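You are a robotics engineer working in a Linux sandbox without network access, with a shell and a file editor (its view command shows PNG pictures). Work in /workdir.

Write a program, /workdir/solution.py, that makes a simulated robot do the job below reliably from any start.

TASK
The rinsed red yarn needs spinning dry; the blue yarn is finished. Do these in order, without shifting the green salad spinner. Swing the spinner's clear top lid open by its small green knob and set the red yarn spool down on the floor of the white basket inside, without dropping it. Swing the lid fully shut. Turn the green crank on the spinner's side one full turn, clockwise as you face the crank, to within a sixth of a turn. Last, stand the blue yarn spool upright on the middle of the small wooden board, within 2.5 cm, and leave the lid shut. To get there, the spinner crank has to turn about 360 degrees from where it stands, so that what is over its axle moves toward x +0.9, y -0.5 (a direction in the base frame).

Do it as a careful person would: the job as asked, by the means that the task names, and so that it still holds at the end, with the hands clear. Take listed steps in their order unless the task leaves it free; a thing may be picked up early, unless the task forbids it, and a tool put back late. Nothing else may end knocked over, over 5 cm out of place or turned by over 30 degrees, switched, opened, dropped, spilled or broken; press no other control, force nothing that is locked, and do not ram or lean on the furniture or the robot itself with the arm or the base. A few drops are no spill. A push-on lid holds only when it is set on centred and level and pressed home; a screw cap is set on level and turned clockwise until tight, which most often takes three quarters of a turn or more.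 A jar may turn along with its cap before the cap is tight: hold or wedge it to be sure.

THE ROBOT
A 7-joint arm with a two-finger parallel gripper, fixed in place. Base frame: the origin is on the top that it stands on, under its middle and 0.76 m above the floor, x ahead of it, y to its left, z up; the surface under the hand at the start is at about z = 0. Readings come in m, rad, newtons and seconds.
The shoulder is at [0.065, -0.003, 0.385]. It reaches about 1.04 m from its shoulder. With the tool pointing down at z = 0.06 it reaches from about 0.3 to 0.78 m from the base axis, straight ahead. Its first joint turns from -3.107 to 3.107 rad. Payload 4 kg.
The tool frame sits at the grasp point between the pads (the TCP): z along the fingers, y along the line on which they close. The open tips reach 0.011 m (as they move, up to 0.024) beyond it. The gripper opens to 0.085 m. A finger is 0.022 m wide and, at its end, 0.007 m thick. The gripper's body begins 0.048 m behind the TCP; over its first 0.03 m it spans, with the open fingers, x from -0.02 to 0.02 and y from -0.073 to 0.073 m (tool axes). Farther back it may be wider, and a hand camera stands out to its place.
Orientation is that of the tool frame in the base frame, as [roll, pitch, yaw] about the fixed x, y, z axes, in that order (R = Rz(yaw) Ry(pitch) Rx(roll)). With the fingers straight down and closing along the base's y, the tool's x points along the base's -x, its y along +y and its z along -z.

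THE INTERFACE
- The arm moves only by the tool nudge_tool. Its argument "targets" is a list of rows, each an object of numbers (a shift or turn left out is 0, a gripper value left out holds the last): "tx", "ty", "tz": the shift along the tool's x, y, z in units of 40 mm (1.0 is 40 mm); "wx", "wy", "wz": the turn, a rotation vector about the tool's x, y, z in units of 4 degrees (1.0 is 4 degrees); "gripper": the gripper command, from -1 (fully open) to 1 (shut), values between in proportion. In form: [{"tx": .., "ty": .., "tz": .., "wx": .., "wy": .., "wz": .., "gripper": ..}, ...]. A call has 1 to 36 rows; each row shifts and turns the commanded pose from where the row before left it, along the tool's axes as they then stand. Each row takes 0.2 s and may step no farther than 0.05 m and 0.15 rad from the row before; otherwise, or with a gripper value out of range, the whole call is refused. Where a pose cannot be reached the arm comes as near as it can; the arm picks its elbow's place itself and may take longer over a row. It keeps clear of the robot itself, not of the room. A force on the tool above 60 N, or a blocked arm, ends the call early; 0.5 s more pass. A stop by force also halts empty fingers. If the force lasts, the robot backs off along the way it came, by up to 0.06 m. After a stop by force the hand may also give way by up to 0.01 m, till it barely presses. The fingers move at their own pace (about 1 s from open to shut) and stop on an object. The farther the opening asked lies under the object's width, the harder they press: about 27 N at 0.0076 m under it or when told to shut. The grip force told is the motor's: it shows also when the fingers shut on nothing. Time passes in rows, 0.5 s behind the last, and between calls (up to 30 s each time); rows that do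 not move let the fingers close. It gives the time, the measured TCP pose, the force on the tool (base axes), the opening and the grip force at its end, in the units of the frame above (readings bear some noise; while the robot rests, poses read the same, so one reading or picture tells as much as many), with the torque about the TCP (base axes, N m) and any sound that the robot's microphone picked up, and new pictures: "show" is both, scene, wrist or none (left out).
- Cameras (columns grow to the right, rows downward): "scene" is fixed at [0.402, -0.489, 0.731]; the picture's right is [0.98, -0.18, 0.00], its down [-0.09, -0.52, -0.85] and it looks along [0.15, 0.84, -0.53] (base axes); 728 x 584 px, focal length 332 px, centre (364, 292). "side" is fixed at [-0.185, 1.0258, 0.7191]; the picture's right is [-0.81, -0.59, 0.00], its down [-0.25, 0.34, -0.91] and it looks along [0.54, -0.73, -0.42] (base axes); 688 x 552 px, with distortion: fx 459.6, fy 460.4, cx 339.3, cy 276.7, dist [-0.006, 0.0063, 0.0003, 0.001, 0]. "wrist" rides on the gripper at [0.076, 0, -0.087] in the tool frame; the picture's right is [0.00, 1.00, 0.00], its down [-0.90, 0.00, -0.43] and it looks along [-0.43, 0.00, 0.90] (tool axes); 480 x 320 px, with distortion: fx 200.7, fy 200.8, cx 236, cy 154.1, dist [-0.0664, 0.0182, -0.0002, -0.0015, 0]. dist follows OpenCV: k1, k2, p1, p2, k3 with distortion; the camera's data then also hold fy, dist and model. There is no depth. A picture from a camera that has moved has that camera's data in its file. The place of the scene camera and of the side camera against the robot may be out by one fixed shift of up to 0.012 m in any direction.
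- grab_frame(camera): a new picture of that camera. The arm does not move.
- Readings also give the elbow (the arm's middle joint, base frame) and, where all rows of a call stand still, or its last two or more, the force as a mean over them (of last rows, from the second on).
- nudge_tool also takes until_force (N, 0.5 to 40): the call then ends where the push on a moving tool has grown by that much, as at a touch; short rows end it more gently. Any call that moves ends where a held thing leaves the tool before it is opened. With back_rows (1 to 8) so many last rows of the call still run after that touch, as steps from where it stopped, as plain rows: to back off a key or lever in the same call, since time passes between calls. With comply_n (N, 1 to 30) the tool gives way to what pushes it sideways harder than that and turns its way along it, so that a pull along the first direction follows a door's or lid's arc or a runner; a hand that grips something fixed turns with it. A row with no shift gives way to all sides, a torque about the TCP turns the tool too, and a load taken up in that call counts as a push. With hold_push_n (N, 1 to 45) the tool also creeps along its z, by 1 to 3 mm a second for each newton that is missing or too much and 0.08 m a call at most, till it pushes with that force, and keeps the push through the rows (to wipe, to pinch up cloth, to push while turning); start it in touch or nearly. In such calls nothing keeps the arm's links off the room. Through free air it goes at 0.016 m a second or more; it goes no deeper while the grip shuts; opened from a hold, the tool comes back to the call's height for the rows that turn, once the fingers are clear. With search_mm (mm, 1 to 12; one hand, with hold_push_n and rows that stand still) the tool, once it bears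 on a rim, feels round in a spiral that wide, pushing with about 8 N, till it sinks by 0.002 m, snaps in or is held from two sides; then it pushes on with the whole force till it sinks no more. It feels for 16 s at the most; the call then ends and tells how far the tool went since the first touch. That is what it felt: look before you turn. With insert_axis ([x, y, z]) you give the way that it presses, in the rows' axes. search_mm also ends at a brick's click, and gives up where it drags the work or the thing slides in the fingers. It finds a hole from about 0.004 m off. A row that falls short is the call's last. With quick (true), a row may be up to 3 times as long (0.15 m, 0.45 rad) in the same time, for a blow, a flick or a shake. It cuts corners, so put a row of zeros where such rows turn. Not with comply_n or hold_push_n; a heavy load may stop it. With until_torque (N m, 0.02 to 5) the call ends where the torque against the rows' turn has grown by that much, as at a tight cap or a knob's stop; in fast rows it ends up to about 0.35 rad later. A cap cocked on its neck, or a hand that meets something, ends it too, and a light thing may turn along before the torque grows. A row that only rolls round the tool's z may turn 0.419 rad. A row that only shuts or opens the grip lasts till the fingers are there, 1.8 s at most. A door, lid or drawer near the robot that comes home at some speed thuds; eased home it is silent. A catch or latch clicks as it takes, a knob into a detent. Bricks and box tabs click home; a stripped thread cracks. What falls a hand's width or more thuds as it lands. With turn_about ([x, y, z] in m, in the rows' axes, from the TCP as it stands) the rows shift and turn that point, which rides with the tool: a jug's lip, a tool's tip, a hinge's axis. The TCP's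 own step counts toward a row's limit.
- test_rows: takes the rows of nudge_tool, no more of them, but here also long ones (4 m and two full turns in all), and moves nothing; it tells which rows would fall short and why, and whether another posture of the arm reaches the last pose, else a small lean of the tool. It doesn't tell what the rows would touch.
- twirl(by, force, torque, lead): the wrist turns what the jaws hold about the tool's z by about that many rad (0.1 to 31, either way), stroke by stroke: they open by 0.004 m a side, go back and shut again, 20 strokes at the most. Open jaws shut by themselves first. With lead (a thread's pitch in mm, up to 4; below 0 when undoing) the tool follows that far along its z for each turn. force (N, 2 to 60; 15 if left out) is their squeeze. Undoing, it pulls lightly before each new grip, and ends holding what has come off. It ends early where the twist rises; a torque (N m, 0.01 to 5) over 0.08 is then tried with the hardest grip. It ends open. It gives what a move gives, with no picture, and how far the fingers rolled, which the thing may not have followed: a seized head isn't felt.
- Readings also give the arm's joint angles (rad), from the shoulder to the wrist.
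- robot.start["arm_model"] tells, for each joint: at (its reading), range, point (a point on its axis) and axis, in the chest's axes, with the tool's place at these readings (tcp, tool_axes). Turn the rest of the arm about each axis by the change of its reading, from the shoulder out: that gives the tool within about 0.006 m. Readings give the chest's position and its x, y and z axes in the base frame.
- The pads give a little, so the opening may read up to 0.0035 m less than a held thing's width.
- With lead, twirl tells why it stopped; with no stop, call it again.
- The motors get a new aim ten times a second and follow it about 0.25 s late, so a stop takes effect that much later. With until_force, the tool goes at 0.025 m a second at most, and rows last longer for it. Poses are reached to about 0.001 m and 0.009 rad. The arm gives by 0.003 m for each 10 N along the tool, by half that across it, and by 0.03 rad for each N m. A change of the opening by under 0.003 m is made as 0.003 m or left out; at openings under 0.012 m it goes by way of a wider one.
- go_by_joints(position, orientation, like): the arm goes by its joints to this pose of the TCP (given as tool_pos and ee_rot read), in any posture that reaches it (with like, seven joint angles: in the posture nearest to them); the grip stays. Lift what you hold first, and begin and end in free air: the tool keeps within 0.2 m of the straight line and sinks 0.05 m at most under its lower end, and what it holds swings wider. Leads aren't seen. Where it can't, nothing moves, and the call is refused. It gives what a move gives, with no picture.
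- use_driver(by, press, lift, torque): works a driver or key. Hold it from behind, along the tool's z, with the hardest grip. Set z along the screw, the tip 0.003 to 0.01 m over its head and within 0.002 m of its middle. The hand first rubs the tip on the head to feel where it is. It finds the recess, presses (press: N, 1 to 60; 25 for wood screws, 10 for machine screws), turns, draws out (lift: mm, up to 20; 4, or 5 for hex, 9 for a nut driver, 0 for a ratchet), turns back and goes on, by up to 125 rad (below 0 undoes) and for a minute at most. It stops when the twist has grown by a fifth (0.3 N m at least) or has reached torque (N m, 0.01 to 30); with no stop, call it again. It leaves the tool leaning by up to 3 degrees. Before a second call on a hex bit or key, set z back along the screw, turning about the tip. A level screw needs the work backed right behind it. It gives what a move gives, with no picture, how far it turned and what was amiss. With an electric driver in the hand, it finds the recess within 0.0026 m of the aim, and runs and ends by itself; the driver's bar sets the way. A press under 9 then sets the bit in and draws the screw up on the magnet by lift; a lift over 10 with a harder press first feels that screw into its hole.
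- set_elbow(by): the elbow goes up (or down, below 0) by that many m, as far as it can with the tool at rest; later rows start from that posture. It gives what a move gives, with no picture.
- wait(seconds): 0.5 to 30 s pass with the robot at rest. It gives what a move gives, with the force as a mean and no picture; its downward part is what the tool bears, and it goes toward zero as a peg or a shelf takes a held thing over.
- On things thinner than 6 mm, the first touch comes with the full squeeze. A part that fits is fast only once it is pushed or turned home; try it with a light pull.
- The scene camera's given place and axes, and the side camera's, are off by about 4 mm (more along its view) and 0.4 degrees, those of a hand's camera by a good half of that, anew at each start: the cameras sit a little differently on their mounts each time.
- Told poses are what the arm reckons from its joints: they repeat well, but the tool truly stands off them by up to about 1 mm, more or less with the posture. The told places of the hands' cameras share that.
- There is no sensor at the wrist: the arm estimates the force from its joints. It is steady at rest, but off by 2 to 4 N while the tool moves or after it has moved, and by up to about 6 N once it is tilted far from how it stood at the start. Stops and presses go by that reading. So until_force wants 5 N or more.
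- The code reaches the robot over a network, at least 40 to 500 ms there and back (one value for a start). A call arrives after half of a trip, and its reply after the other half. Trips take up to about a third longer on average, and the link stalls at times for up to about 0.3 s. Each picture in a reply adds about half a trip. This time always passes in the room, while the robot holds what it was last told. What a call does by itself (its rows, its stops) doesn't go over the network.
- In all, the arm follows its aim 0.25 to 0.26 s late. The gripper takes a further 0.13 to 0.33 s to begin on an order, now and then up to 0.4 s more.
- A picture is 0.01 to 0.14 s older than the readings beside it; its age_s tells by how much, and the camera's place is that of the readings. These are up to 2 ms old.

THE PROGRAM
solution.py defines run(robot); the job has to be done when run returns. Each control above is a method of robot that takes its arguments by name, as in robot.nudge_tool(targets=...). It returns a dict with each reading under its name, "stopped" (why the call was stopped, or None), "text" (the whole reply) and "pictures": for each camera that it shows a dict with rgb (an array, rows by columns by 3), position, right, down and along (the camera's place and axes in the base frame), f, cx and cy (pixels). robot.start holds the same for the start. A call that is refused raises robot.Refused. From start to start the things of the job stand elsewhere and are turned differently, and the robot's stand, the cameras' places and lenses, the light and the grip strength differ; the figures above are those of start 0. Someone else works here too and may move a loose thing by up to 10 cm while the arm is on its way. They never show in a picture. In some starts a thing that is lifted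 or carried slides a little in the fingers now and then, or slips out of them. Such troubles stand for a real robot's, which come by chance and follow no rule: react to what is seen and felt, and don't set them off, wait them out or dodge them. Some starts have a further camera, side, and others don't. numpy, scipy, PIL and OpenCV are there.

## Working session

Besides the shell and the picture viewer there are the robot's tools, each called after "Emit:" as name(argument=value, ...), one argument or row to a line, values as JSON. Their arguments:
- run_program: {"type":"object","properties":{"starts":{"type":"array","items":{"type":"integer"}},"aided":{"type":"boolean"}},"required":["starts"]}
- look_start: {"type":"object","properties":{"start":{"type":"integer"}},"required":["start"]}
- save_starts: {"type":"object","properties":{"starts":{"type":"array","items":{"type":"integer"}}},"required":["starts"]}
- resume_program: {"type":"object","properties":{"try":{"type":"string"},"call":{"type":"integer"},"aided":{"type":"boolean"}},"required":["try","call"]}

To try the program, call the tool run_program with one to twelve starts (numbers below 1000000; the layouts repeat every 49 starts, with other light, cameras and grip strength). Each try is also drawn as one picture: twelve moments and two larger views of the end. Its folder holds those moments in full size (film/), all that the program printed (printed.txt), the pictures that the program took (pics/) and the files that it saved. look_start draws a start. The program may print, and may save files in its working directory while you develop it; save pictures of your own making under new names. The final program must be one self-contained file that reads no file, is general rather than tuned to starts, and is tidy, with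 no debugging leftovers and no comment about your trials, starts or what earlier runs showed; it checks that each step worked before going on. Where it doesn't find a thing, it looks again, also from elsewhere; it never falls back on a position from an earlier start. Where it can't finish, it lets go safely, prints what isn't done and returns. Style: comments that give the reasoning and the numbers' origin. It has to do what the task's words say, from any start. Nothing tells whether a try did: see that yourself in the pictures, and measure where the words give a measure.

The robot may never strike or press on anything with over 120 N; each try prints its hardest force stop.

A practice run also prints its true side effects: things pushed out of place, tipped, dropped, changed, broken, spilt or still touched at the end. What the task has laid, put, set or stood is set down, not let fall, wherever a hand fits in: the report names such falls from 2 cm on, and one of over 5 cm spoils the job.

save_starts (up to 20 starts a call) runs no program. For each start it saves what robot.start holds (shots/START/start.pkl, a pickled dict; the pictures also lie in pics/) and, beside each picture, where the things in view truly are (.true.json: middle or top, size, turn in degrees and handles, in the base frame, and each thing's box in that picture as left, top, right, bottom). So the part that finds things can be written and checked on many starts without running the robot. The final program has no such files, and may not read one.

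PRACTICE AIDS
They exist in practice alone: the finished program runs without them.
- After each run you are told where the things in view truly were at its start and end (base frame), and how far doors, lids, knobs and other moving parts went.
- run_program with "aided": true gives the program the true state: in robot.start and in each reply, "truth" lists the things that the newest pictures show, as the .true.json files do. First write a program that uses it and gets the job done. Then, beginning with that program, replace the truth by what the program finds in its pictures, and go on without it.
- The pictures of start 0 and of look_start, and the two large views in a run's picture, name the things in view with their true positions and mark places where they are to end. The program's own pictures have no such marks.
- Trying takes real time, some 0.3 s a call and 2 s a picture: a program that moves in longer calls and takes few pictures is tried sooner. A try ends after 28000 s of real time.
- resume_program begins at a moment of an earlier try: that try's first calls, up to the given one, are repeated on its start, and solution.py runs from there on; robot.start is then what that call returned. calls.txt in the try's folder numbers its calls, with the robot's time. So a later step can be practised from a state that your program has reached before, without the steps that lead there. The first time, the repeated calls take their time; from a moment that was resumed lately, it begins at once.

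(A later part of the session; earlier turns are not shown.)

```bash
cd /workdir && cat src/p5_eyes.py src/p6_find.py
```

```text
# --------------------------------------------------------------------------------------- seeing

# Each colour's hue, and how far off it a pixel no longer counts, in degrees.  The table and the
# basket are nearly grey: their chroma stays under FAINT (of 255), that of the things is above.
HUES = {"green": (102, 45), "wood": (34, 24), "red": (358, 20), "blue": (218, 24)}
FAINT = 18.0
# What a pixel shows that shows no part: the background, the arm, or it lies off the picture.
BACKGROUND, ARM, NOWHERE = -1, -2, -3


def sample(image, pixels, order):
    return map_coordinates(image, [pixels[..., 1], pixels[..., 0]], order=order, cval=NOWHERE)


def shape(name, pose, lid, crank):
    """The convex parts of a thing, each with its colour and its corners in the base frame."""
    if name == "board":
        corner = 0.012
        middles = box(*((corner - half, half - corner) for half in BOARD_HALF), (0, BOARD_TOP))
        parts = {"board": ("wood", pose, (middles[:, None] + ring(corner, 0, 8)).reshape(-1, 3))}
    elif name == "spinner":
        parts = {
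            "bowl": ("green", pose, np.vstack([ring(0.109, 0.0145), ring(0.1264, 0.106)])),
            "wall": ("white", pose, cylinder(WALL_RADIUS, 0.106, RIM_HEIGHT)),
            "hinge": ("green", pose, box((-0.03, 0.03), (0.127, 0.141), (0.201, 0.249))),
            "gear": ("green", pose, box((0.12, 0.14), (-0.024, 0.024), (0.072, 0.112))),
            "knob": ("green", pose @ knob_pose(lid), cylinder(KNOB_RADIUS, -KNOB_LENGTH, 0)),
            "handle": ("green", pose @ handle_pose(crank),
                       cylinder(HANDLE_RADIUS, -HANDLE_LENGTH, 0))}
    else:
        flange = cylinder(SPOOL_RADIUS, SPOOL_HALF - FLANGE, SPOOL_HALF)
        yarn = cylinder(YARN_RADIUS, FLANGE - SPOOL_HALF, SPOOL_HALF - FLANGE)
        parts = {"top": ("wood", pose, flange), "foot": ("wood", pose, -flange),
                 "yarn": (name.split()[0], pose, yarn)}
    return {part: (colour, place(at, corners)) for part, (colour, at, corners) in parts.items()}


class View:
    """A picture with its camera, and the spheres of the arm as it stood."""

    BALL = box(*[(-1, 0.001, 1)] * 3) / norm(box(*[(-1, 0.001, 1)] * 3))[:, None]
    COMPASS = ring(1, 0, 8)[:, :2].T

    def __init__(self, camera, picture, spheres):
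        self.camera, self.picture = camera, picture
        self.told = self.pose = camera_pose(picture)
        self.arm = spheres[:, None, :3] + spheres[:, None, 3:] * self.BALL
        rgb = cv2.GaussianBlur(picture["rgb"].astype(np.float32), (0, 0), 0.6)
        hue, chroma = cv2.cvtColor(rgb, cv2.COLOR_RGB2HSV)[..., 0], np.ptp(rgb, axis=2)
        self.strength = {
            colour: chroma * np.clip(2 - 2 * abs((hue - own + 180) % 360 - 180) / width, 0, 1)
            for colour, (own, width) in HUES.items()}
        # The table's darkest channel stays under 60, and the basket is twice as bright or more.
        self.strength["white"] = FAINT * (rgb.min(2) / 60).clip(0, 2)
        # Where even the darkest channel is nearly full, no colour has room to show.
        self.glare = np.float32(rgb.min(2) > 255 - 2 * FAINT)

    def project(self, points):
        picture, p = self.picture, local(self.pose, points)
        x, y = np.moveaxis(p[..., :2] / np.maximum(p[..., 2:], 0.005), -1, 0).clip(-5, 5)
        k1, k2, p1, p2, k3 = picture.get("dist", np.zeros(5))
        r2 = np.minimum(x * x + y * y, 4)           # the lens model holds only near the picture
        scale = 1 + r2 * (k1 + r2 * (k2 + r2 * k3)) + 2 * (p1 * y + p2 * x)
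        fx, fy = picture["f"], picture.get("fy", picture["f"])
        return np.stack([picture["cx"] + fx * (x * scale + p2 * r2),
                         picture["cy"] + fy * (y * scale + p1 * r2)], -1)

    def shows(self, colour, pixels):
        """From 0 to 1, how surely these pixels have the colour."""
        return np.clip(sample(self.strength[colour], pixels, 0) / FAINT - 1, 0, 1)

    def contrast(self, colour, corners):
        """The share of a part's outline that has the colour inside and not outside."""
        pixels = self.project(corners)
        rim = np.take_along_axis(pixels, (pixels @ self.COMPASS).argmax(-2)[..., None], -2)
        middle = rim.mean(-2, keepdims=True)
        rim = np.concatenate([rim, (rim + np.roll(rim, 1, -2)) / 2], -2) - middle
        # Big parts are probed 0.018 from their outline, small ones by a third of their size.
        step = min(0.3, 0.018 / norm(corners - corners.mean(-2, keepdims=True)).max()) * rim
        return (self.shows(colour, middle + rim - step)
                * (1 - self.shows(colour, middle + rim + step))).mean(-1)

    def paint(self, parts):
        """The number of the part that each pixel should show."""
        canvas = np.full(self.picture["rgb"].shape[:2], BACKGROUND, np.float32)
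        bodies = [*enumerate(corners for _, corners in parts), *((ARM, ball) for ball in self.arm)]
        for number, corners in sorted(bodies, key=lambda b: -norm(b[1] - origin(self.pose)).max()):
            if local(self.pose, corners)[:, 2].min() > 0.005:
                hull = cv2.convexHull(self.project(corners).round().astype(np.int32))
                cv2.fillConvexPoly(canvas, hull, number)
        return canvas

    def veiled(self, points, spinner, lid):
        """Which points are seen through the lid or the basket's wall; both may wash out colours."""
        def crossing(pose):
            p = local(pose @ slide(Z, RIM_HEIGHT), np.vstack([origin(self.pose), points]))
            share = p[0, 2] / (p[0, 2] - p[1:, 2:])
            return np.where(p[0, 2] * p[1:, 2] < 0, norm(p[0] + share * (p[1:] - p[0])), np.inf)

        in_basket = from_cylinder(local(spinner, points), BASKET_RADIUS, 0, RIM_HEIGHT) < 0
        return ((crossing(spinner @ swing(HINGE, lid)) < WALL_RADIUS)
                | in_basket & (crossing(spinner) > BASKET_RADIUS))

    def edges(self, parts, count, reach, spinner, lid):
        """For each of the first parts, the edges within reach (pixels) of its free outline.

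        Gives the outline's points as weights of the corners, their normals, where along each the
        edge lies, and how many points of the outline should have been seen.
        """
        canvas, found = self.paint(parts), []
        for number, (colour, corners) in enumerate(parts[:count]):
            pixels = self.project(corners)
            hull = cv2.convexHull(pixels.astype(np.float32), returnPoints=False)[:, 0]
            sides = pixels[np.roll(hull, -1)] - pixels[hull]
            ends = np.cumsum(norm(sides) + 1e-6)
            along = np.linspace(0, ends[-1], int(np.clip(ends[-1] / 3, 12, 80)), endpoint=False)
            k = np.searchsorted(ends, along)
            left = ((ends[k] - along) / (norm(sides[k]) + 1e-6))[:, None]
            own = np.eye(len(corners))
            weights = left * own[hull[k]] + (1 - left) * own[np.roll(hull, -1)[k]]
            normals = sides[k, ::-1] * [1, -1] / (norm(sides[k])[:, None] + 1e-6)
            outline = self.project(weights @ corners)

            def across(image, offsets, order):
                return sample(image, outline[:, None] + offsets[:, None] * normals[:, None], order)

            inner, outer = across(canvas, np.array([-2, 3]), 0).T
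            alike = [n for n, (other, _) in enumerate(parts) if other == colour]
            free = (inner == number) & ~np.isin(outer, alike + [ARM, NOWHERE]) & (colour in HUES)
            offsets = np.arange(-reach - 2, reach + 2.1, 0.5)
            f = across(self.strength.get(colour, canvas), offsets, 1)
            # The steepest fall of the colour, placed between the samples by a parabola.
            fall = f[:, 2:-6] + f[:, 3:-5] - f[:, 5:-3] - f[:, 6:-2]
            row, peak = np.arange(len(f)), fall[:, 1:-1].argmax(1) + 1
            before, top, after = (fall[row, peak + i] for i in (-1, 0, 1))
            shifted = (after - before) / np.maximum(4 * top - 2 * before - 2 * after, 1e-6)
            good = (free & (top >= np.maximum(before, after)) & (f.min(1) >= 0)
                    & (f[row, peak] > FAINT) & (f[row, peak + 8] < 0.5 * f[row, peak]))
            at = (outline * normals).sum(1) + offsets[4] + 0.5 * (peak + shifted)
            glaring = across(self.glare, np.array([-2]), 0)[:, 0] > 0
            due = good | free & ~glaring & ~self.veiled(weights @ corners, spinner, lid)
            found.append((weights[good], normals[good], at[good], due.sum()))
        return found
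Sighting = namedtuple("Sighting", "pose lid crank errors met due close")
# Points of an outline lie 3 pixels apart; fewer than so many may meet an edge by chance.
FEW = 15


def confirmed(sighting):
    """Whether enough of the outlines has met an edge.

    Hinge and gear are often seen through the basket or against the bowl, and a spool's foot is a
    sliver, so these are not asked for.  Yarn is soft-edged and may glare.
    """
    met, due = sighting.met, sighting.due
    shares = {"bowl": 0.45, "knob": 0.5, "handle": 0.5, "board": 0.6, "top": 0.4, "yarn": 0.3}
    asked = [part for part in met if part in shares]
    return (all(met[part] >= shares[part] * due[part] - 3 for part in asked)
            and sum(met[part] for part in asked) >= max(FEW, 0.55 * sum(due[p] for p in asked)))


def correct(views, errors):
    """Puts each view's camera off its told pose by that camera's shift and rotation vector."""
    for view in views:
        view.pose = view.told @ twist(errors[view.camera])


class Eyes:
    """Keeps the world's things where the pictures show them."""

    # How far a guess may be off: by shifts and turns in the thing's axes, and at lid and crank.
    UNKNOWN = np.array([0.03, 0.03, 0.03, 0, 0, 0.1, 0, 0.04])
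    FLAT = np.array([0.005, 0.005, 0, 0, 0, 0.03, 0.02, 0.04])
    UPRIGHT = np.array([0.005, 0.005, 0, 0, 0, 0, 0, 0])
    LYING = np.array([0, 0.005, 0.005, 0.1, 0, 0, 0, 0])
    IN_HAND = np.array([0.005, 0.005, 0.005, 0.1, 0.1, 0, 0, 0])
    # How far the cameras sit off their told poses, by the robot's description.
    WRIST_OFF, FIXED_OFF = np.repeat([0.0025, 0.25 * DEG], 3), np.repeat([0.01, 0.4 * DEG], 3)
    # The spinner calibrates the fixed cameras only near itself; elsewhere they may be 3 px off.
    FIXED_AIM = np.array([0, 0, 0, 0.3, 0.3, 0]) * DEG
    # That error is shared by all their points of a loose thing, so eight of those count as one.
    FIXED_WEIGHT = 8 ** -0.5

    def __init__(self, world, hand):
        self.world, self.hand = world, hand
        pictures = hand.robot.start["pictures"]
        self.errors = {camera: np.zeros(6) for camera in pictures}
        self.mount = np.linalg.inv(hand.pose) @ camera_pose(pictures["wrist"])

    def views(self, pictures):
        spheres = self.world.arm.spheres(self.hand.q, self.hand.opening)
        return [View(camera, picture, spheres) for camera, picture in pictures.items()]

    def look(self, *cameras):
        return self.views(self.hand.pictures(*(cameras or self.errors)))

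    def fit(self, name, views, guess, spread, calibrating=False):
        """Moves a thing and the cameras until the thing's outlines lie on the edges.

        The guess is its pose with the angles of lid and crank.  The sighting also tells for each
        part how many points of the outline have met an edge, of how many that should be in sight,
        and how many of them the wrist camera has given.
        """
        world, (pose, lid, crank) = self.world, guess
        others = [part for other, at in world.things.items() if other != name
                  for part in shape(other, at, world.lid, world.crank).values()]
        wrist, fixed = ((self.WRIST_OFF, self.FIXED_OFF) if calibrating
                        else (np.zeros(6), self.FIXED_AIM * (name != "spinner")))
        spread = np.concatenate([spread] + [wrist if c == "wrist" else fixed for c in self.errors])
        first = np.concatenate([np.zeros(8), *self.errors.values()])
        likeliest, scales = first * (not calibrating), np.diag(spread)[:, spread > 0]
        trust = [1 if name == "spinner" or view.camera == "wrist" else self.FIXED_WEIGHT
                 for view in views]

        def state(x):
            x = likeliest + scales @ x
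            errors = dict(zip(self.errors, x[8:].reshape(-1, 6)))
            correct(views, errors)
            return pose @ twist(x[:6]), lid + x[6], crank + x[7], errors

        def misses(x):
            parts = shape(name, *state(x)[:3]).values()
            return [[(view.project(weights @ corners) * normals).sum(1) - at
                     for (_, corners), (weights, normals, at, _) in zip(parts, found)]
                    for view, found in zip(views, edges)]

        def residuals(x):
            # Edges are good to about half a pixel; Cauchy's loss lets go of those of other things.
            scaled = [np.concatenate(view) / 0.5 for view in misses(x)]
            return np.concatenate([x] + [weight * np.sign(miss) * np.sqrt(np.log1p(miss ** 2))
                                         for weight, miss in zip(trust, scaled)])

        x = np.linalg.pinv(scales) @ (first - likeliest)
        # A loose thing last seen from afar may be 0.02 off, which is 20 pixels from close by.
        spinner, farthest = (pose, ()) if name == "spinner" else (world.spinner, (20,))
        for reach in (*farthest, 8, 4, 2.5, 2.5):
            parts = shape(name, *state(x)[:3])
            edges = [view.edges([*parts.values(), *others], len(parts), reach, spinner, lid)
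                     for view in views]
            x = least_squares(residuals, x, max_nfev=12).x
        met = np.array([[(abs(miss) < 1.5).sum() for miss in view] for view in misses(x)])
        due = np.sum([[part[3] for part in found] for found in edges], 0)
        close = met[[view.camera == "wrist" for view in views]].sum(0)
        return Sighting(*state(x), *(dict(zip(parts, n)) for n in (met.sum(0), due, close)))

    def search(self, name, views, middle, radius):
        """The likeliest pose of a thing at rest within the radius, from its colours alone."""
        world = self.world
        correct(views, self.errors)

        def pose(x, y, z, yaw, tipped):
            if "spinner" in world.things:
                return world.resting(name, x, y, yaw, tipped > 0)
            return shift(np.stack([x, y, z], -1)) @ turn(Z, yaw)

        def contrast(columns, *wanted):
            parts = shape(name, pose(*columns)[:, 0], world.lid, world.crank)
            return np.array([[view.contrast(*parts[part]) for view in views]
                             for part in wanted or parts])

        def together(*columns):
            # The logarithm asks for each part, so that a flange alone does not make a spool.
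            wanted = ("bowl", "wall") if name == "spinner" else ()
            return -np.log(0.2 + contrast(columns, *wanted).sum(1)).sum(0)

        def sharply(*columns):
            return -(contrast(columns, "bowl", "hinge", "knob", "handle") ** 2).sum((0, 1))

        # Until the spinner is found, the table may be at any height at which the arm can work.
        heights = (world.table,) * 2 if "spinner" in world.things else (-0.4, 0.5)
        low = np.array([*middle[:2] - radius, heights[0], -np.pi, -1])
        high = np.array([*middle[:2] + radius, heights[1], np.pi, 1 if "spool" in name else -1])
        choice, _ = search(together, low, high, int(40000 * radius), (0.3, 0.3, 0.3, 3, 0))
        if name == "spinner":
            # Bowl and wall give the place to within 0.06; the small parts then give the turn.
            slack = np.array([0.06, 0.06, 0.06, 7, 0])
            choice, _ = search(sharply, np.maximum(low, choice - slack),
                               np.minimum(high, choice + slack), 20000)
        return pose(*choice[:, None])[0]

    def angles(self, views):
        """The likeliest angles of lid and crank; one that is hidden stays as it is believed."""
        world, steps = self.world, np.linspace(-1, 1, 181)
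        lid, crank = (0.5 + steps / 2) * 95 * DEG, world.crank + steps * np.pi
        parts = shape("spinner", world.spinner, lid, crank)

        def likeliest(part, angles, believed):
            score = sum(view.contrast(*parts[part]) ** 2 for view in views)
            return angles[(score - 0.1 * abs(angles - believed)).argmax()]

        return likeliest("knob", lid, world.lid), likeliest("handle", crank, world.crank)

    def guesses(self, name, views):
        world = self.world
        if name in world.things:
            pose = world.settled(name, world.things[name])
            yield pose, world.lid, world.crank
            if name == "spinner":
                yield pose, *self.angles(views)
            yield self.search(name, views, origin(pose), 0.2), world.lid, world.crank
        yield self.search(name, views, np.zeros(3), 1.1), world.lid, world.crank

    def accept(self, name, sighting):
        if confirmed(sighting):
            self.world.things[name] = sighting.pose
            self.world.lid, self.world.crank = sighting.lid, sighting.crank
        return confirmed(sighting)

    def find(self, name, views, slack=0):
        """Brings a thing's pose up to date; tells whether the views confirm it.

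        Unless the wrist camera has seen it, a change by less than slack is taken for noise.
        """
        for number, guess in enumerate(self.guesses(name, views)):
            lying = guess[0][2, 2] < 0.5
            spread = self.FLAT if "spool" not in name else self.LYING if lying else self.UPRIGHT
            sighting = self.fit(name, views, guess, spread)
            as_before = number == 0 and name in self.world.things
            if (as_before and sum(sighting.close.values()) < FEW
                    and near(guess[0], sighting.pose, slack, 0.1)):
                sighting = sighting._replace(pose=guess[0])
            # From afar the lid's angle is good to 3 degrees only, and would creep with each look.
            if sighting.close.get("knob", 0) < FEW and abs(sighting.lid - guess[1]) < 3 * DEG:
                sighting = sighting._replace(lid=guess[1])
            # The spools differ only by their yarn, so one at a new place has to show some of it.
            doubtful = "spool" in name and not as_before and sighting.met["yarn"] < FEW / 2
            if not doubtful and self.accept(name, sighting):
                return True
            if as_before and sum(sighting.due.values()) < FEW:
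                break                   # its place is out of sight, so nothing says it has moved
        return False

    def calibrate(self, views):
        """Fits the spinner and, by it, how the cameras really sit; tells whether that worked."""
        world = self.world
        pose = (world.spinner if "spinner" in world.things
                else self.search("spinner", views, np.zeros(3), 1.1))
        sighting = self.fit("spinner", views, (pose, 0, world.crank), self.UNKNOWN, True)
        if confirmed(sighting):
            self.errors = sighting.errors
        return self.accept("spinner", sighting)
```

```bash
cd /workdir && cat src/p7_job.py src/p4_hand.py
```

```text
# -------------------------------------------------------------------------------------- the job

# The task allows 60 degrees; from close by the pictures give the crank's angle to within 2.
CRANK_LEEWAY = 57
# The force reading wanders by up to 4 N; three times as much is surely a touch.
TOUCH = 12


class Job:
    """The steps.  Each starts from what the pictures show, so that it can be tried again."""

    def __init__(self, robot):
        self.hand, self.world = Hand(robot), World(Arm(robot.start))
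        self.eyes = Eyes(self.world, self.hand)
        self.loose = ["board", "red spool", "blue spool"]       # what to keep an eye on
        self.carried = self.taken_from = None                   # a spool's name, and its old place
        self.fallen = set()                                     # spools that have slipped out
        self.home = self.crank_end = None

    @property
    def plan(self):
        return Planner(self.world, self.hand.q)

    def travel(self, pose, q):
        route = self.world.route(self.hand.q, q, self.hand.opening)
        self.moved(self.hand.go(self.world.arm, route, pose))

    def moved(self, arrived):
        """Checks a motion: that a carried spool is still there, and that the arm got through."""
        if self.carried and not self.hand.holds(2 * SPOOL_RADIUS, 0.008):
            self.fallen.add(self.carried)
            raise Setback(f"the {self.release()} has slipped out of the fingers")
        need(arrived, f"the arm stopped short ({self.hand.reply['stopped'] or 'out of reach'})")

    def release(self):
        name = self.carried
        self.world.things[name] = self.hand.pose @ self.world.held
        self.carried = self.world.held = None
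        self.hand.grip(FULL_OPENING)
        return name

    def approach(self, make_plan, landmark):
        """Goes to where a plan begins and looks from there; if things have moved, plans anew."""
        for _ in range(4):
            plan = make_plan()
            self.travel(plan.way()[0], plan.q)
            layout = self.world.layout()
            if not self.see(landmark):
                self.inspect(landmark)
                if not self.world.differs(layout):
                    self.travel(plan.way()[0], plan.q)
            way = plan.way()
            if near(self.hand.pose, way[0], 0.015, 0.12) and not self.world.differs(layout):
                return way, plan.outcome
        raise Setback("things do not stay in their places")

    # Looking.

    def see(self, wanted):
        """Updates all things from new pictures; tells whether the one wanted is confirmed."""
        views, world = self.eyes.look(), self.world
        if self.carried:
            guess = self.hand.pose @ world.held, world.lid, world.crank
            sighting = self.eyes.fit(self.carried, views, guess, Eyes.IN_HAND)
            if confirmed(sighting):
                world.held = np.linalg.inv(self.hand.pose) @ sighting.pose
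            world.things[self.carried] = self.hand.pose @ world.held    # it hides what is behind
        # The fixed cameras are calibrated by the spinner; other things they place only to 0.02.
        seen = [name for name in ["spinner", *self.loose] if name != self.carried
                and self.eyes.find(name, views, 0 if name == "spinner" else 0.02)]
        world.things.pop(self.carried, None)
        return wanted in seen

    def viewpoints(self, name, distance, count):
        """Takes the wrist camera to so many different views of a thing, pausing at each."""
        # The spinner's height shows only from well aside; yarn glares when seen from above, but
        # the basket's rim hides a spool's middle from 50 degrees on.
        lift, slant = (LID_TOP, 50 * DEG) if name == "spinner" else (0, 40 * DEG)
        target, earlier = origin(self.world.things[name]) + lift * Z, []
        for _ in range(count):
            pose, q = self.plan.look(self.eyes.mount, target, distance, slant, earlier)
            self.travel(pose, q)
            earlier.append(pose)
            yield

    def lookouts(self):
        """Takes the wrist camera high over the middle and both sides of the table."""
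        if "spinner" not in self.world.things:
            rise = max(0, 0.62 - origin(self.hand.pose)[2])
            self.moved(self.hand.follow([above(self.hand.pose, rise)], 0.02))
        for azimuth in (0, 0.8, -0.8):
            q = np.array([azimuth, 0, 0, 0.9, 0, 1.7, 0])
            self.travel(self.world.arm.pose(q), q)
            yield

    def inspect(self, name):
        """Finds a thing from close by: where it was last, else from all over the table."""
        def close_by():
            return name in self.world.things and any(
                self.see(name) for _ in self.viewpoints(name, 0.3, 2))

        around = self.viewpoints("spinner", 0.5, 2)
        need(close_by() or any(self.see(name) and close_by()
                               for _ in itertools.chain(self.lookouts(), around)),
             f"the {name} is nowhere to be seen")

    def check(self, name):
        """Makes sure of where a thing is: from here if it shows, else from close by."""
        if not self.see(name):
            self.inspect(name)

    def survey(self):
        """Finds the things, and calibrates the cameras by the spinner, seen from four sides."""
        eyes, views = self.eyes, self.eyes.look()
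        self.world.things.pop("spinner", None)
        if not eyes.calibrate(views):
            need(any(eyes.calibrate(views := views + eyes.look("wrist")) for _ in self.lookouts()),
                 "the spinner is nowhere to be seen")
        for name in self.loose:
            eyes.find(name, views)
        for _ in self.viewpoints("spinner", 0.3, 4):
            views += eyes.look()
            need(eyes.calibrate(views), "the views of the spinner do not agree")
        self.home, self.crank_end = self.world.spinner, self.world.crank + 360 * DEG
        for name in self.loose:
            if not eyes.find(name, views):
                self.inspect(name)

    # Lid and crank.

    def swing(self, lever, make_plan):
        """One stroke: grips the lever, swings it and withdraws."""
        hand = self.hand
        hand.grip(lever.passing)
        way, goal = self.approach(make_plan, "spinner")
        try:
            self.moved(hand.follow(way[:2], 0.01, until_force=TOUCH))
            hand.grip(lever.width - 0.008)
            need(hand.holds(lever.width), f"the fingers have missed the {lever.name}")
            # The last step is taken slowly, to ease the lid home.
            self.moved(hand.follow(way[2:-1], 0.015, way[1])
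                       and hand.follow(way[-1:], 0.0012, way[-2]))
            setattr(self.world, lever.moves, goal)
        finally:
            hand.grip(lever.passing)
            hand.follow([back(hand.pose, PART_BACK)], 0.015)

    def swing_lid(self, opening_it):
        def there():
            return self.world.lid > LID_STAYS if opening_it else self.world.lid < 3 * DEG

        if not there():
            self.swing(KNOB, lambda: self.plan.lid(opening_it))
        self.check("spinner")
        need(there(), f"the lid stands at {self.world.lid / DEG:.0f} degrees")

    def turn_crank(self):
        def next_stroke():
            # The hand never moves the spinner this far, so someone else has given it a new place.
            if not near(self.home, self.world.spinner, 0.03, 0.25):
                self.home = self.world.spinner
            return self.plan.crank(self.home, self.crank_end)

        def left():
            return (self.crank_end - self.world.crank) / DEG

        for _ in range(30):
            if left() < 10:
                break
            try:
                self.swing(HANDLE, next_stroke)
            except NoRoom:
                if left() > CRANK_LEEWAY:
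                    raise
                break
        self.check("spinner")
        need(abs(left()) < CRANK_LEEWAY, f"the crank has {left():.0f} degrees to go")

    # Spools.

    def pick(self, name, stand):
        hand, world = self.hand, self.world
        hand.grip(FULL_OPENING)
        way, held = self.approach(lambda: self.plan.pick(name, stand()), name)
        if hand.follow(way, 0.01, until_force=TOUCH):
            hand.grip(0)
        if not hand.holds(2 * SPOOL_RADIUS, 0.008):
            hand.grip(FULL_OPENING)
            hand.follow([back(hand.pose, SPOOL_BACK)], 0.015)
            raise Setback(f"the fingers have missed the {name}")
        upright = world.settled(name, shift(origin(world.things.pop(name))))
        self.carried, self.taken_from, world.held = name, origin(upright) - SPOOL_HALF * Z, held
        self.fallen.discard(name)
        self.moved(hand.follow([above(way[-1], 0.08)], 0.012))

    def put(self, stand, landmark):
        """Sets the carried spool down, after a look at the stand and at how the spool hangs."""
        hand = self.hand
        (top, hover, pose), _ = self.approach(lambda: self.plan.put(self.carried, stand), landmark)
        if not hand.follow([top, hover], 0.01, until_force=TOUCH):
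            self.moved(hand.follow([top], 0.01))
            raise Setback("something is in the way of the spool")
        # The lightest stop may come from the reading's noise, so an early one is tested once more.
        for force in (7, 10):
            hand.follow([above(pose, -0.012)], 0.002, until_force=force)
            self.moved(True)
            if origin(hand.pose)[2] < origin(pose)[2] + 0.004:
                break
        self.release()
        self.moved(hand.follow([back(hand.pose, SPOOL_BACK)], 0.015))

    def put_back(self):
        if self.carried:
            self.put(lambda: Stand(self.taken_from, 0.02, 0.08), "spinner")

    def deliver(self, stand, landmark):
        try:
            self.put(stand, landmark)
        except NoRoom:
            self.put_back()             # so that the next attempt can take a new hold
            raise

    def off_stand(self, name, stand):
        """How far a spool's middle is from where it belongs, sideways and in height."""
        miss = origin(self.world.things[name]) - stand.point - SPOOL_HALF * Z
        return norm(miss[:2]), abs(miss[2])

    def fetch(self, name, stand, in_place):
        """Picks a spool up, unless it has been set in its place."""
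        if not self.carried:
            self.inspect(name)
            if not in_place():
                self.pick(name, stand)
            elif name in self.fallen:
                # It has fallen into place; where the hand can't get at it there, the job goes on.
                with contextlib.suppress(NoRoom):
                    self.pick(name, stand)

    def load_red(self):
        def basket():
            need(self.world.lid > LID_STAYS, "the lid has not stayed open")
            return Stand(origin(self.world.spinner) + BASKET_FLOOR * Z, 0.025, 0.15)

        def inside():
            aside, height = self.off_stand("red spool", basket())
            return aside < BASKET_RADIUS and height < 0.03

        if self.world.lid < LID_STAYS:
            self.put_back()
            self.swing_lid(True)
        self.fetch("red spool", basket, inside)
        if self.carried:
            self.deliver(basket, "spinner")
            self.check("red spool")
        need(inside(), "the red spool is not in the basket")
        self.loose.remove("red spool")

    def stand_blue(self):
        def board():
            return Stand(origin(self.world.things["board"]) + BOARD_TOP * Z, 0, 0.08)

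        def standing():
            # The task allows 0.025, which leaves 0.01 for the pictures' error.
            aside, height = self.off_stand("blue spool", board())
            return aside < 0.015 and height < 0.007

        # Once the spool hangs over the board, it hides most of it from the wrist camera.
        self.inspect("board")
        self.fetch("blue spool", board, standing)
        if self.carried:
            self.deliver(board, "board")
            self.inspect("blue spool")
        need(standing(), "the blue spool does not stand on the middle of the board")

    def let_go(self):
        """Stands a carried spool back where it was taken; failing that, lowers it where it is."""
        try:
            self.put_back()
        except Setback:
            if self.carried:
                self.hand.follow([above(self.hand.pose, -0.6)], 0.005, until_force=TOUCH)
                self.release()
                self.hand.follow([back(self.hand.pose, SPOOL_BACK)], 0.015)


def run(robot):
    job = Job(robot)
    steps = [("find the things", job.survey),
             ("open the lid", lambda: job.swing_lid(True)),
             ("set the red spool into the basket", job.load_red),
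             ("shut the lid", lambda: job.swing_lid(False)),
             ("turn the crank", job.turn_crank),
             ("stand the blue spool on the board", job.stand_blue)]
    for number, (what, step) in enumerate(steps):
        for _ in range(5):
            try:
                step()
                break
            except (Setback, robot.Refused) as why:
                print(f"Trying to {what}: {why}.")
        else:
            job.let_go()
            print("Not done: " + "; ".join(what for what, _ in steps[number:]) + ".")
            return
    for name in job.fallen:
        print(f"Not done: the {name} fell into its place and could not be set down by hand.")
    if not job.fallen:
        print("All done.")
# ---------------------------------------------------------------------------- moving the robot

class Hand:
    """The robot's controls in terms of tool poses."""

    ROW_UNITS = np.array([0.04] * 3 + [4 * DEG] * 3)
    ROW_KEYS = ("tx", "ty", "tz", "wx", "wy", "wz")

    def __init__(self, robot):
        self.robot = robot
        self.take(robot.start)

    def take(self, reply):
        self.reply, self.opening = reply, reply["opening"]
        self.pose, self.q = tool_pose(reply), np.array(reply["joint angles"])

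    def arrived(self, goal):
        return not self.reply["stopped"] and near(self.pose, goal, 0.012, 0.08)

    def follow(self, poses, step, start=None, **options):
        """Goes through the poses in rows of at most step m; tells whether it got to their end.

        Rows count from the robot's last aim.  In free air that is the measured pose; where a grip
        may have bent the arm, it has to be given as start.
        """
        way = [self.pose if start is None else start]
        for pose in poses:
            six = between(way[-1], pose)
            count = max(norm(six[:3]) / step, norm(six[3:]) / min(7 * step, 0.14))
            way.extend(line(way[-1], pose, 2 + int(count))[1:])
        rows = between(np.array(way[:-1]), np.array(way[1:])) / self.ROW_UNITS
        rows = [dict(zip(self.ROW_KEYS, row)) for row in rows.tolist()]
        for first in range(0, len(rows), 36):
            self.take(self.robot.nudge_tool(targets=rows[first:first + 36], **options))
            if not self.arrived(way[min(first + 36, len(rows))]):
                return False
        return True

    def grip(self, opening):
        if abs(opening - self.opening) > 0.002:
            command = float(np.clip(1 - 2 * opening / FULL_OPENING, -1, 1))
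            self.take(self.robot.nudge_tool(targets=[{"gripper": command}]))

    def holds(self, width, slack=0.0035):
        """The pads give by up to 0.0035; on nothing the fingers go on to the opening asked."""
        return width - slack < self.opening < width + 0.003

    def go(self, arm, postures, goal):
        """Goes straight in joint space through the postures, to end at the goal pose.

        Unlike rows, this decides where the elbow goes.  In pieces of 0.6 rad the tool strays
        too little from a straight line for the robot to take another way.
        """
        way = np.vstack([np.linspace(a, b, 2 + int(abs(b - a)[:6].max() / 0.6))[1:]
                         for a, b in zip(postures, postures[1:])])
        for q, pose in zip(way, [*arm.pose(way[:-1]), goal]):
            angles = Rotation.from_matrix(pose[:3, :3]).as_euler("xyz")
            try:
                self.take(self.robot.go_by_joints(position=origin(pose).tolist(),
                                                  orientation=angles.tolist(), like=q.tolist()))
            except self.robot.Refused:
                # Rows along the same way get through where the robot's own planning gives up.
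                self.follow([*arm.pose(np.linspace(self.q, q, 10)[1:-1]), pose], 0.02)
            if not self.arrived(pose):
                return False
        return True

    def pictures(self, *cameras):
        return {name: self.robot.grab_frame(camera=name)["pictures"][name] for name in cameras}
```

```bash
cd /workdir && cat src/p3_ways.py; grep -n "blue spool" runs/037_start20121/log.txt | head -70; cat runs/037_start20121/printed.txt | tail -20
```

```text
# ------------------------------------------------------------------------------ ways of the hand

# The lid falls back from under 81 degrees, and has its stop at 95.
LID_STAYS, LID_GOALS = 80 * DEG, (84 * DEG, 92 * DEG)
# How far back the fingers begin and end their way to knob or handle, and to a spool.
PART_BACK, SPOOL_BACK = 0.04, 0.10
HOVER = 0.025                   # from this height a spool is lowered gently, straight down
ANY_ANGLE, ELBOW_SWING = (-np.pi, np.pi), (-1.5, 1.5)
# What is free in setting a spool down: elbow, slant, roll, and shares of the lean and the leeway.
PUT_CHOICES = ELBOW_SWING, (0, 1), ANY_ANGLE, (-1, 1), (-1, 1), (-1, 1)

# What the hand swings things by.  The fingers pass over it with 12 or 7 mm to spare on each side.
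Lever = namedtuple("Lever", "name moves pose width passing")
KNOB = Lever("knob", "lid", knob_pose, 2 * KNOB_RADIUS, 0.050)
HANDLE = Lever("handle", "crank", handle_pose, 2 * HANDLE_RADIUS, 0.036)

# A plan begins in the posture q.  way() gives the tool's poses from there on as things stand when
# it is called, so that they follow the latest pictures.  outcome is the angle to which a lever is
# swung, or the pose in the hand of a spool that is picked up.
Plan = namedtuple("Plan", "q way outcome")


class Stand:
    """Where a spool is to stand: a point, the leeway about it, and how high the way in starts."""

    def __init__(self, point, leeway, lift):
        self.point, self.leeway, self.lift = point, leeway, lift

    def pose(self, held, roll, lean, dx, dy):
        """The tool's pose as the spool touches down; cubed, most samples of the lean are small.

        A spool topples from 34 degrees on; let go at 14 degrees or less, it settles upright.
        """
        lean = 14 * DEG * lean ** 3
        height = SPOOL_HALF * np.cos(lean) + SPOOL_RADIUS * abs(np.sin(lean))
        middle = self.point + np.stack([self.leeway * dx, self.leeway * dy, height], -1)
        return shift(middle) @ turn(Z, roll) @ turn(Y, lean) @ np.linalg.inv(held)


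def grasp(roll, tilt, height, depth):
    """The tool on a cylinder along z: rolled about it and tilted about the closing line.

    The point at height on the cylinder's axis lies between the pads, depth past the TCP.
    """
    return slide(Z, height) @ turn(Z, roll) @ DOWN @ turn(Y, tilt) @ slide(Z, -depth)


def back(pose, length):
    return pose @ slide(Z, -np.asarray(length))


def above(pose, height):
    return slide(Z, height) @ pose


def descent(pose, lift, slant, count):
    """The way down to just over a pose; slanting along the fingers, it needs less reach."""
    heights = np.linspace(lift, HOVER, count)
    aside = slant * (heights - HOVER)
    return above(back(pose, aside), heights + aside * pose[..., 2, 2])


class Planner:
    """Chooses grips and viewpoints for an arm that is now in a given posture."""

    def __init__(self, world, now):
        self.world, self.arm, self.now = world, world.arm, now

    def begin(self, poses, q3):
        """Postures for a column of poses, and the cost of going there and of the elbow's swing."""
        q = self.arm.posture(poses, q3)[:, 0]
        return q, 0.3 * norm((q - self.now) * self.arm.LEVER) + 0.3 * q3[:, 0] ** 2

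    def plan(self, way, q3, outcome=None):
        return Plan(self.arm.posture(way()[0], q3), way, outcome)

    def stroke(self, lever, holds, goal):
        """Tool poses and angles that swing a lever to the goal, held at evenly spaced holds."""
        now = getattr(self.world, lever.moves)
        angles = now + (goal - now) * np.linspace(0, 1, holds.shape[-3])
        return self.world.spinner @ lever.pose(angles) @ holds, angles

    def stroke_cost(self, lever, holds, goal, q3):
        """Cost of reaching a lever, swinging it, and withdrawing from it."""
        (poses, angles), steps = self.stroke(lever, holds, goal), np.linspace(0, PART_BACK, 3)
        q, cost = self.begin(back(poses[:, :1], PART_BACK), q3)
        passing = {"opening": lever.passing, "skip": lever.name}
        return cost + self.world.way_cost(
            q, (back(poses[:, :1], steps[::-1]), passing),
            (poses, {"opening": lever.width, "skip": lever.name, lever.moves: angles}),
            (back(poses[:, -1:], steps), {**passing, lever.moves: angles[:, -1:]}))

    def stroke_plan(self, lever, holds, goal, q3):
        def way():
            poses, _ = self.stroke(lever, holds, goal)
            return [back(poses[0], PART_BACK), *poses]

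        return self.plan(way, q3, goal)

    def lid(self, opening_it):
        """Plans to swing the lid open or shut by its knob.

        The arm cannot always follow the lid through a quarter turn, so the knob may pivot between
        the pads; that loads the spinner and is kept small.  A lid that opens away from the robot
        hides its knob: the fingers then reach round its edge, and only their corners take hold.
        """
        def holds(roll, tilt, pivot, scant, count):
            # Cubed, most samples pivot little.  The pivot is nil with the lid open.
            tilts = tilt + pivot ** 3 * np.linspace(opening_it, not opening_it, count)
            # The full grip covers 0.017 of the knob and keeps the pads off the lid at any tilt;
            # the scantest covers 0.007.  Both pivot about the middle of what they cover.
            return (grasp(roll, tilts, 0.0025 * scant - 0.006, 0.013 + 0.004 * scant)
                    @ slide(X, 0.0075 * scant * np.sin(tilt)))

        def cost(q3, goal, roll, tilt, pivot, scant):
            liking = (1.5 * abs(pivot ** 3) + 3 * scant + 20 * (goals[1] - goal)
                      + 0.2 * (tilt ** 2 + (tilt + pivot ** 3) ** 2))
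            way = holds(roll, tilt, pivot, scant, 8)
            return liking[:, 0] + self.stroke_cost(KNOB, way, goal, q3)

        goals = LID_GOALS if opening_it else (0, 0)
        q3, goal, *hold = best(cost, "swing the lid", ELBOW_SWING, goals, ANY_ANGLE, (-1.8, 1.8),
                               (-1.2, 1.2), (0, 1))
        return self.stroke_plan(KNOB, holds(*hold, 30), goal, q3)

    def steadying(self, home, end):
        """The small motion of the spinner (as from between) that the next stroke should allow.

        It takes back what the spinner has crept from its home.  Only where the robot's own plate
        is in the way of the handle does the spinner yield, as little as will do, until it is past.
        """
        handle = np.vstack([ring(HANDLE_RADIUS, z, 8) for z in np.linspace(-HANDLE_LENGTH, 0, 6)])
        path = place(handle_pose(np.linspace(self.world.crank, end, 40)), handle).reshape(-1, 3)

        def moved(x, y, yaw):
            return home @ slide(X, x) @ slide(Y, y) @ turn(Z, yaw)

        def lack(pose):
            return np.maximum(0, 0.004 - self.arm.from_mount(place(pose, path))["plate"].min(-1))

        def cost(x, y, yaw):
            return norm(np.hstack([x, y, 0.06 * yaw])) + 10 * lack(moved(x, y, yaw)[:, 0])

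        bounds = np.array([0.025, 0.025, 0.2])
        aim = moved(*search(cost, -bounds, bounds, 600)[0]) if lack(home) else home
        motion = between(self.world.spinner, aim)
        # Under 0.003 at the handle is the pictures' noise; over 0.012 is too much for one stroke.
        travel = norm(origin(twist(motion) @ shift(HANDLE_END)) - HANDLE_END)
        return motion * (travel > 0.003) * 0.012 / max(travel, 0.012)

    def crank(self, home, end):
        """Plans one stroke of the crank towards the end angle.

        The handle does not spin on its pin, so the hand turns with it and then takes a new grip.
        """
        def holds(goal, roll, tilt, height, count):
            along = np.linspace(0, 1, count)
            handle = handle_pose(now + (goal - now) * along)
            return (np.linalg.inv(handle) @ twist(along[:, None] * motion) @ handle
                    @ grasp(roll, tilt, height, 0.015))

        def cost(q3, goal, roll, tilt, height):
            # Each halving of the stroke costs the same, as it doubles the number of grips.
            liking = (2 * np.log2((farthest - now) / (goal - now))
                      + 0.4 * ((height + 0.02) / 0.015) ** 2)
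            way = holds(goal, roll, tilt, height, 5)
            return liking[:, 0] + self.stroke_cost(HANDLE, way, goal, q3)

        # Strokes of up to 60 degrees let the pictures catch an error before it drags the spinner.
        now, motion = self.world.crank, self.steadying(home, end)
        nearest, farthest = np.minimum(end, now + np.array([4, 60]) * DEG)
        q3, goal, *hold = best(cost, "turn the crank", ELBOW_SWING, (nearest, farthest), ANY_ANGLE,
                               (-2.4, 2.4), (-0.03, 0.003))
        return self.stroke_plan(HANDLE, holds(goal, *hold, 16), goal, q3)

    def put_cost(self, name, stand, held, q3, slant, roll, lean, dx, dy):
        pose = stand.pose(held, roll, lean, dx, dy)
        way = descent(pose, stand.lift, slant, 6)
        q, cost = self.begin(way[:, :1], q3)
        liking = 0.4 * (dx ** 2 + dy ** 2 + slant ** 2) + 2 * abs(lean) ** 3
        return cost + liking[:, 0] + self.world.way_cost(
            q, (way, {"opening": 2 * SPOOL_RADIUS, "held": held, "skip": name}),
            (back(pose, np.linspace(0, SPOOL_BACK, 4)), {"skip": name}))

    def pick(self, name, stand):
        """Plans to take a spool, in a hold in which it can also be set upright on its stand."""
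        def hold(flip, roll, tilt, height):
            # Either end of a spool that lies on its side may become its top.
            spool = self.world.things[name] @ turn(X, np.pi * (flip > 0)) @ turn(Z, roll)
            tool = grasp(0, tilt, height, 0.003)
            return spool @ tool, np.linalg.inv(tool)

        def cost(q3, flip, roll, tilt, height, *put):
            pose, held = hold(flip, roll, tilt, height)
            q, total = self.begin(back(pose, SPOOL_BACK), q3)
            total += self.world.way_cost(
                q, (back(pose, np.linspace(SPOOL_BACK, 0, 4)), {"skip": name}),
                (above(pose, np.array([0.04, 0.08])), {"skip": name}))
            liking = 1.2 * tilt ** 2 + ((height - 0.025) / 0.012) ** 2
            return total + liking[:, 0] + self.put_cost(name, stand, held, *put)

        lying = abs(self.world.things[name][2, 2]) < 0.5
        q3, *choice = best(cost, f"carry the {name}", ELBOW_SWING, (-1, lying), ANY_ANGLE,
                           (-1.3, 1.3), (0.012, 0.032), *PUT_CHOICES)
        return self.plan(lambda: back(hold(*choice[:4])[0], [SPOOL_BACK, 0]), q3,
                         hold(*choice[:4])[1])

    def put(self, name, stand):
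        """Plans to set the carried spool down; stand() tells where the stand is at the time."""
        def way():
            pose = stand().pose(self.world.held, *choice)
            return [*descent(pose, stand().lift, slant, 2), pose]

        q3, slant, *choice = best(lambda *put: self.put_cost(name, stand(), self.world.held, *put),
                                  f"set the {name} down", *PUT_CHOICES)
        return self.plan(way, q3)

    def look(self, mount, target, distance, best_slant, earlier):
        """A pose from which the wrist camera sees the target, unlike the earlier poses."""
        # The fingers fill the lower part of the picture, and a held spool its middle too.
        held = self.world.held
        above_centre = (12 if held is None else 25) * DEG

        def tool(azimuth, slant, roll, reach):
            camera = (shift(target) @ turn(Z, azimuth) @ turn(Y, slant) @ turn(Z, roll) @ DOWN
                      @ slide(Z, -reach) @ turn(X, -above_centre))
            return camera @ np.linalg.inv(mount)

        def cost(q3, azimuth, slant, roll, reach):
            pose = tool(azimuth, slant, roll, reach)
            q, total = self.begin(pose, q3)
            camera = (pose @ mount)[:, 0]
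            sight = target + np.linspace(0.1, 1, 12)[:, None] * (origin(camera) - target)[:, None]
            bowl = self.world.distances(sight, self.world.lid, self.world.crank)["bowl"].min(1)
            liking = ((reach - distance) / 0.08) ** 2 + ((slant - best_slant) / 0.3) ** 2
            for other in earlier:
                # Another place gives depth, and another lean shows how the camera sits.
                apart = norm(origin(camera) - origin(other @ mount)) / distance
                lean = norm(pose[:, 0, 2, :3] - other[2, :3])
                total += 4 * np.exp(-apart ** 2 / 0.8) + 2 * np.exp(-lean ** 2 / 0.5)
            return (total + (liking + self.world.cost(q[:, None], 0.03, held=held))[:, 0]
                    + 3 * np.exp(-np.maximum(bowl, -0.02) / 0.02))

        q3, *choice = best(cost, "look", ELBOW_SWING, ANY_ANGLE, (0, 1.2), ANY_ANGLE,
                           (distance - 0.05, distance + 0.25))
        return tool(*choice), self.arm.posture(tool(*choice), q3)
5:   fit blue spool NO 2 [0.1484 0.6336 0.041 ] yaw -150.9 tilt 0 d 9.2  to 12/32 fo 3/6 ya 0/35 
37:   fit blue spool NO 2 [0.9776 0.1453 0.0296] yaw -85.3 tilt 90 d 1.0  to 1/29 fo 0/3 ya 0/40 
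44:   fit blue spool NO 2 [0.2002 0.8069 0.0416] yaw -137.6 tilt 90 d 4.3  to 7/28 fo 5/14 ya 3/56 
46:   fit blue spool NO 10 [0.1492 0.6353 0.0446] yaw 25.7 tilt 0 d 7.0  to 79/79 fo 11/11 ya 0/137 
53:   fit blue spool NO 2 [0.9769 0.2293 0.0296] yaw 97.5 tilt 90 d 2.9  to 0/1 fo 5/29 ya 0/34 
59:   fit blue spool NO 2 [-0.1716  0.2717  0.0296] yaw 99.7 tilt 90 d 3.9  to 7/16 fo 8/30 ya 0/32 
70:   fit blue spool NO 2 [0.9361 0.4282 0.0296] yaw 90.9 tilt 90 d 4.0  to 0/0 fo 6/30 ya 0/30 
77:   fit blue spool NO 2 [-0.1859  0.2109  0.0296] yaw 53.1 tilt 90 d 3.4  to 6/25 fo 0/0 ya 0/39 
88:   fit blue spool NO 2 [0.1488 0.633  0.0446] yaw -14.9 tilt 0 d 8.7  to 22/22 fo 2/2 ya 0/36 
92:   fit blue spool NO 2 [0.1523 0.6282 0.0409] yaw -180.0 tilt 0 d 7.1  to 21/21 fo 2/2 ya 0/36 
118:   fit blue spool NO 10 [0.1479 0.6346 0.0445] yaw -60.4 tilt 0 d 7.3  to 65/81 fo 14/16 ya 0/138 
125:   fit blue spool NO 2 [0.9777 0.1511 0.0295] yaw 97.4 tilt 90 d 1.7  to 1/4 fo 1/27 ya 0/41 
136:   fit blue spool NO 2 [-0.1707  0.2715  0.0295] yaw 100.9 tilt 90 d 3.6  to 6/15 fo 8/29 ya 0/31 
148:   fit blue spool NO 2 [0.9327 0.4362 0.0295] yaw -91.5 tilt 90 d 6.0  to 5/31 fo 0/0 ya 0/26 
154:   fit blue spool NO 2 [-0.191   0.5007  0.0295] yaw -156.5 tilt 90 d 2.0  to 7/16 fo 4/27 ya 1/42 
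164:   fit blue spool NO 2 [0.149  0.6329 0.0445] yaw 177.9 tilt 0 d 8.0  to 5/5 fo 0/0 ya 0/7 
168:   fit blue spool NO 2 [0.1497 0.6311 0.0427] yaw -175.1 tilt 0 d 9.9  to 15/16 fo 0/0 ya 0/26 
191:   fit blue spool NO 10 [0.1508 0.6339 0.0444] yaw 68.5 tilt 0 d 3.0  to 80/81 fo 5/5 ya 0/110 
198:   fit blue spool NO 2 [0.98   0.1462 0.0294] yaw -82.8 tilt 90 d 1.2  to 1/28 fo 0/4 ya 0/41 
210:   fit blue spool NO 2 [-0.1726  0.2754  0.0294] yaw 99.4 tilt 90 d 4.3  to 6/15 fo 9/32 ya 0/34 
219:   fit blue spool NO 2 [0.9645 0.4218 0.0294] yaw -37.6 tilt 90 d 2.9  to 0/11 fo 5/21 ya 0/46 
225:   fit blue spool NO 2 [-0.1838  0.2088  0.0294] yaw -130.6 tilt 90 d 2.9  to 0/1 fo 5/26 ya 0/40 
236:   fit blue spool NO 2 [0.1924 0.7347 0.0564] yaw 44.5 tilt 0 d 7.0  to 3/19 fo 0/0 ya 0/13 
240:   fit blue spool NO 2 [0.1904 0.7377 0.0541] yaw -6.3 tilt 0 d 11.5  to 2/16 fo 0/0 ya 0/13 
267:   fit blue spool NO 10 [0.8561 0.1832 0.0297] yaw -43.3 tilt 90 d 2.3  to 0/16 fo 10/112 ya 0/186 
275:   fit blue spool NO 2 [0.9777 0.1407 0.0297] yaw -85.6 tilt 90 d 0.1  to 1/29 fo 0/1 ya 0/40 
282:   fit blue spool NO 2 [-0.1722  0.2755  0.0297] yaw 100.2 tilt 90 d 3.6  to 6/15 fo 8/32 ya 0/31 
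293:   fit blue spool NO 2 [0.9656 0.425  0.0297] yaw -36.6 tilt 90 d 1.4  to 0/7 fo 8/26 ya 0/43 
300:   fit blue spool NO 2 [-0.1892  0.1974  0.0297] yaw 37.6 tilt 90 d 1.6  to 1/27 fo 0/0 ya 2/31 
311:   fit blue spool NO 2 [0.8541 0.1857 0.0297] yaw -43.7 tilt 90 d 0.6  to 0/9 fo 2/21 ya 0/42 
315:   fit blue spool NO 2 [0.1481 0.6321 0.0425] yaw 180.0 tilt 0 d 8.2  to 16/17 fo 0/0 ya 0/29 
343:   fit blue spool NO 10 [0.1511 0.6333 0.0446] yaw -169.3 tilt 0 d 4.9  to 85/86 fo 0/0 ya 0/111 
350:   fit blue spool NO 2 [0.9776 0.1495 0.0296] yaw 97.4 tilt 90 d 0.0  to 0/5 fo 0/30 ya 0/41 
357:   fit blue spool NO 2 [-0.1718  0.275   0.0296] yaw -79.4 tilt 90 d 3.3  to 8/31 fo 6/17 ya 0/33 
369:   fit blue spool NO 2 [0.9099 0.4792 0.0296] yaw 127.7 tilt 90 d 1.5  to 0/0 fo 10/27 ya 0/30 
376:   fit blue spool NO 2 [-0.1807  0.2018  0.0296] yaw -138.9 tilt 90 d 9.2  to 0/1 fo 3/26 ya 2/39 
387:   fit blue spool NO 2 [0.843  0.5258 0.0296] yaw -40.0 tilt 90 d 2.2  to 5/12 fo 1/14 ya 0/33 
Trying to find the things: the blue spool is nowhere to be seen.
Trying to find the things: the blue spool is nowhere to be seen.
Trying to find the things: the blue spool is nowhere to be seen.
Trying to find the things: the blue spool is nowhere to be seen.
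Trying to find the things: the blue spool is nowhere to be seen.
Not done: find the things; open the lid; set the red spool into the basket; shut the lid; turn the crank; stand the blue spool on the board.
```

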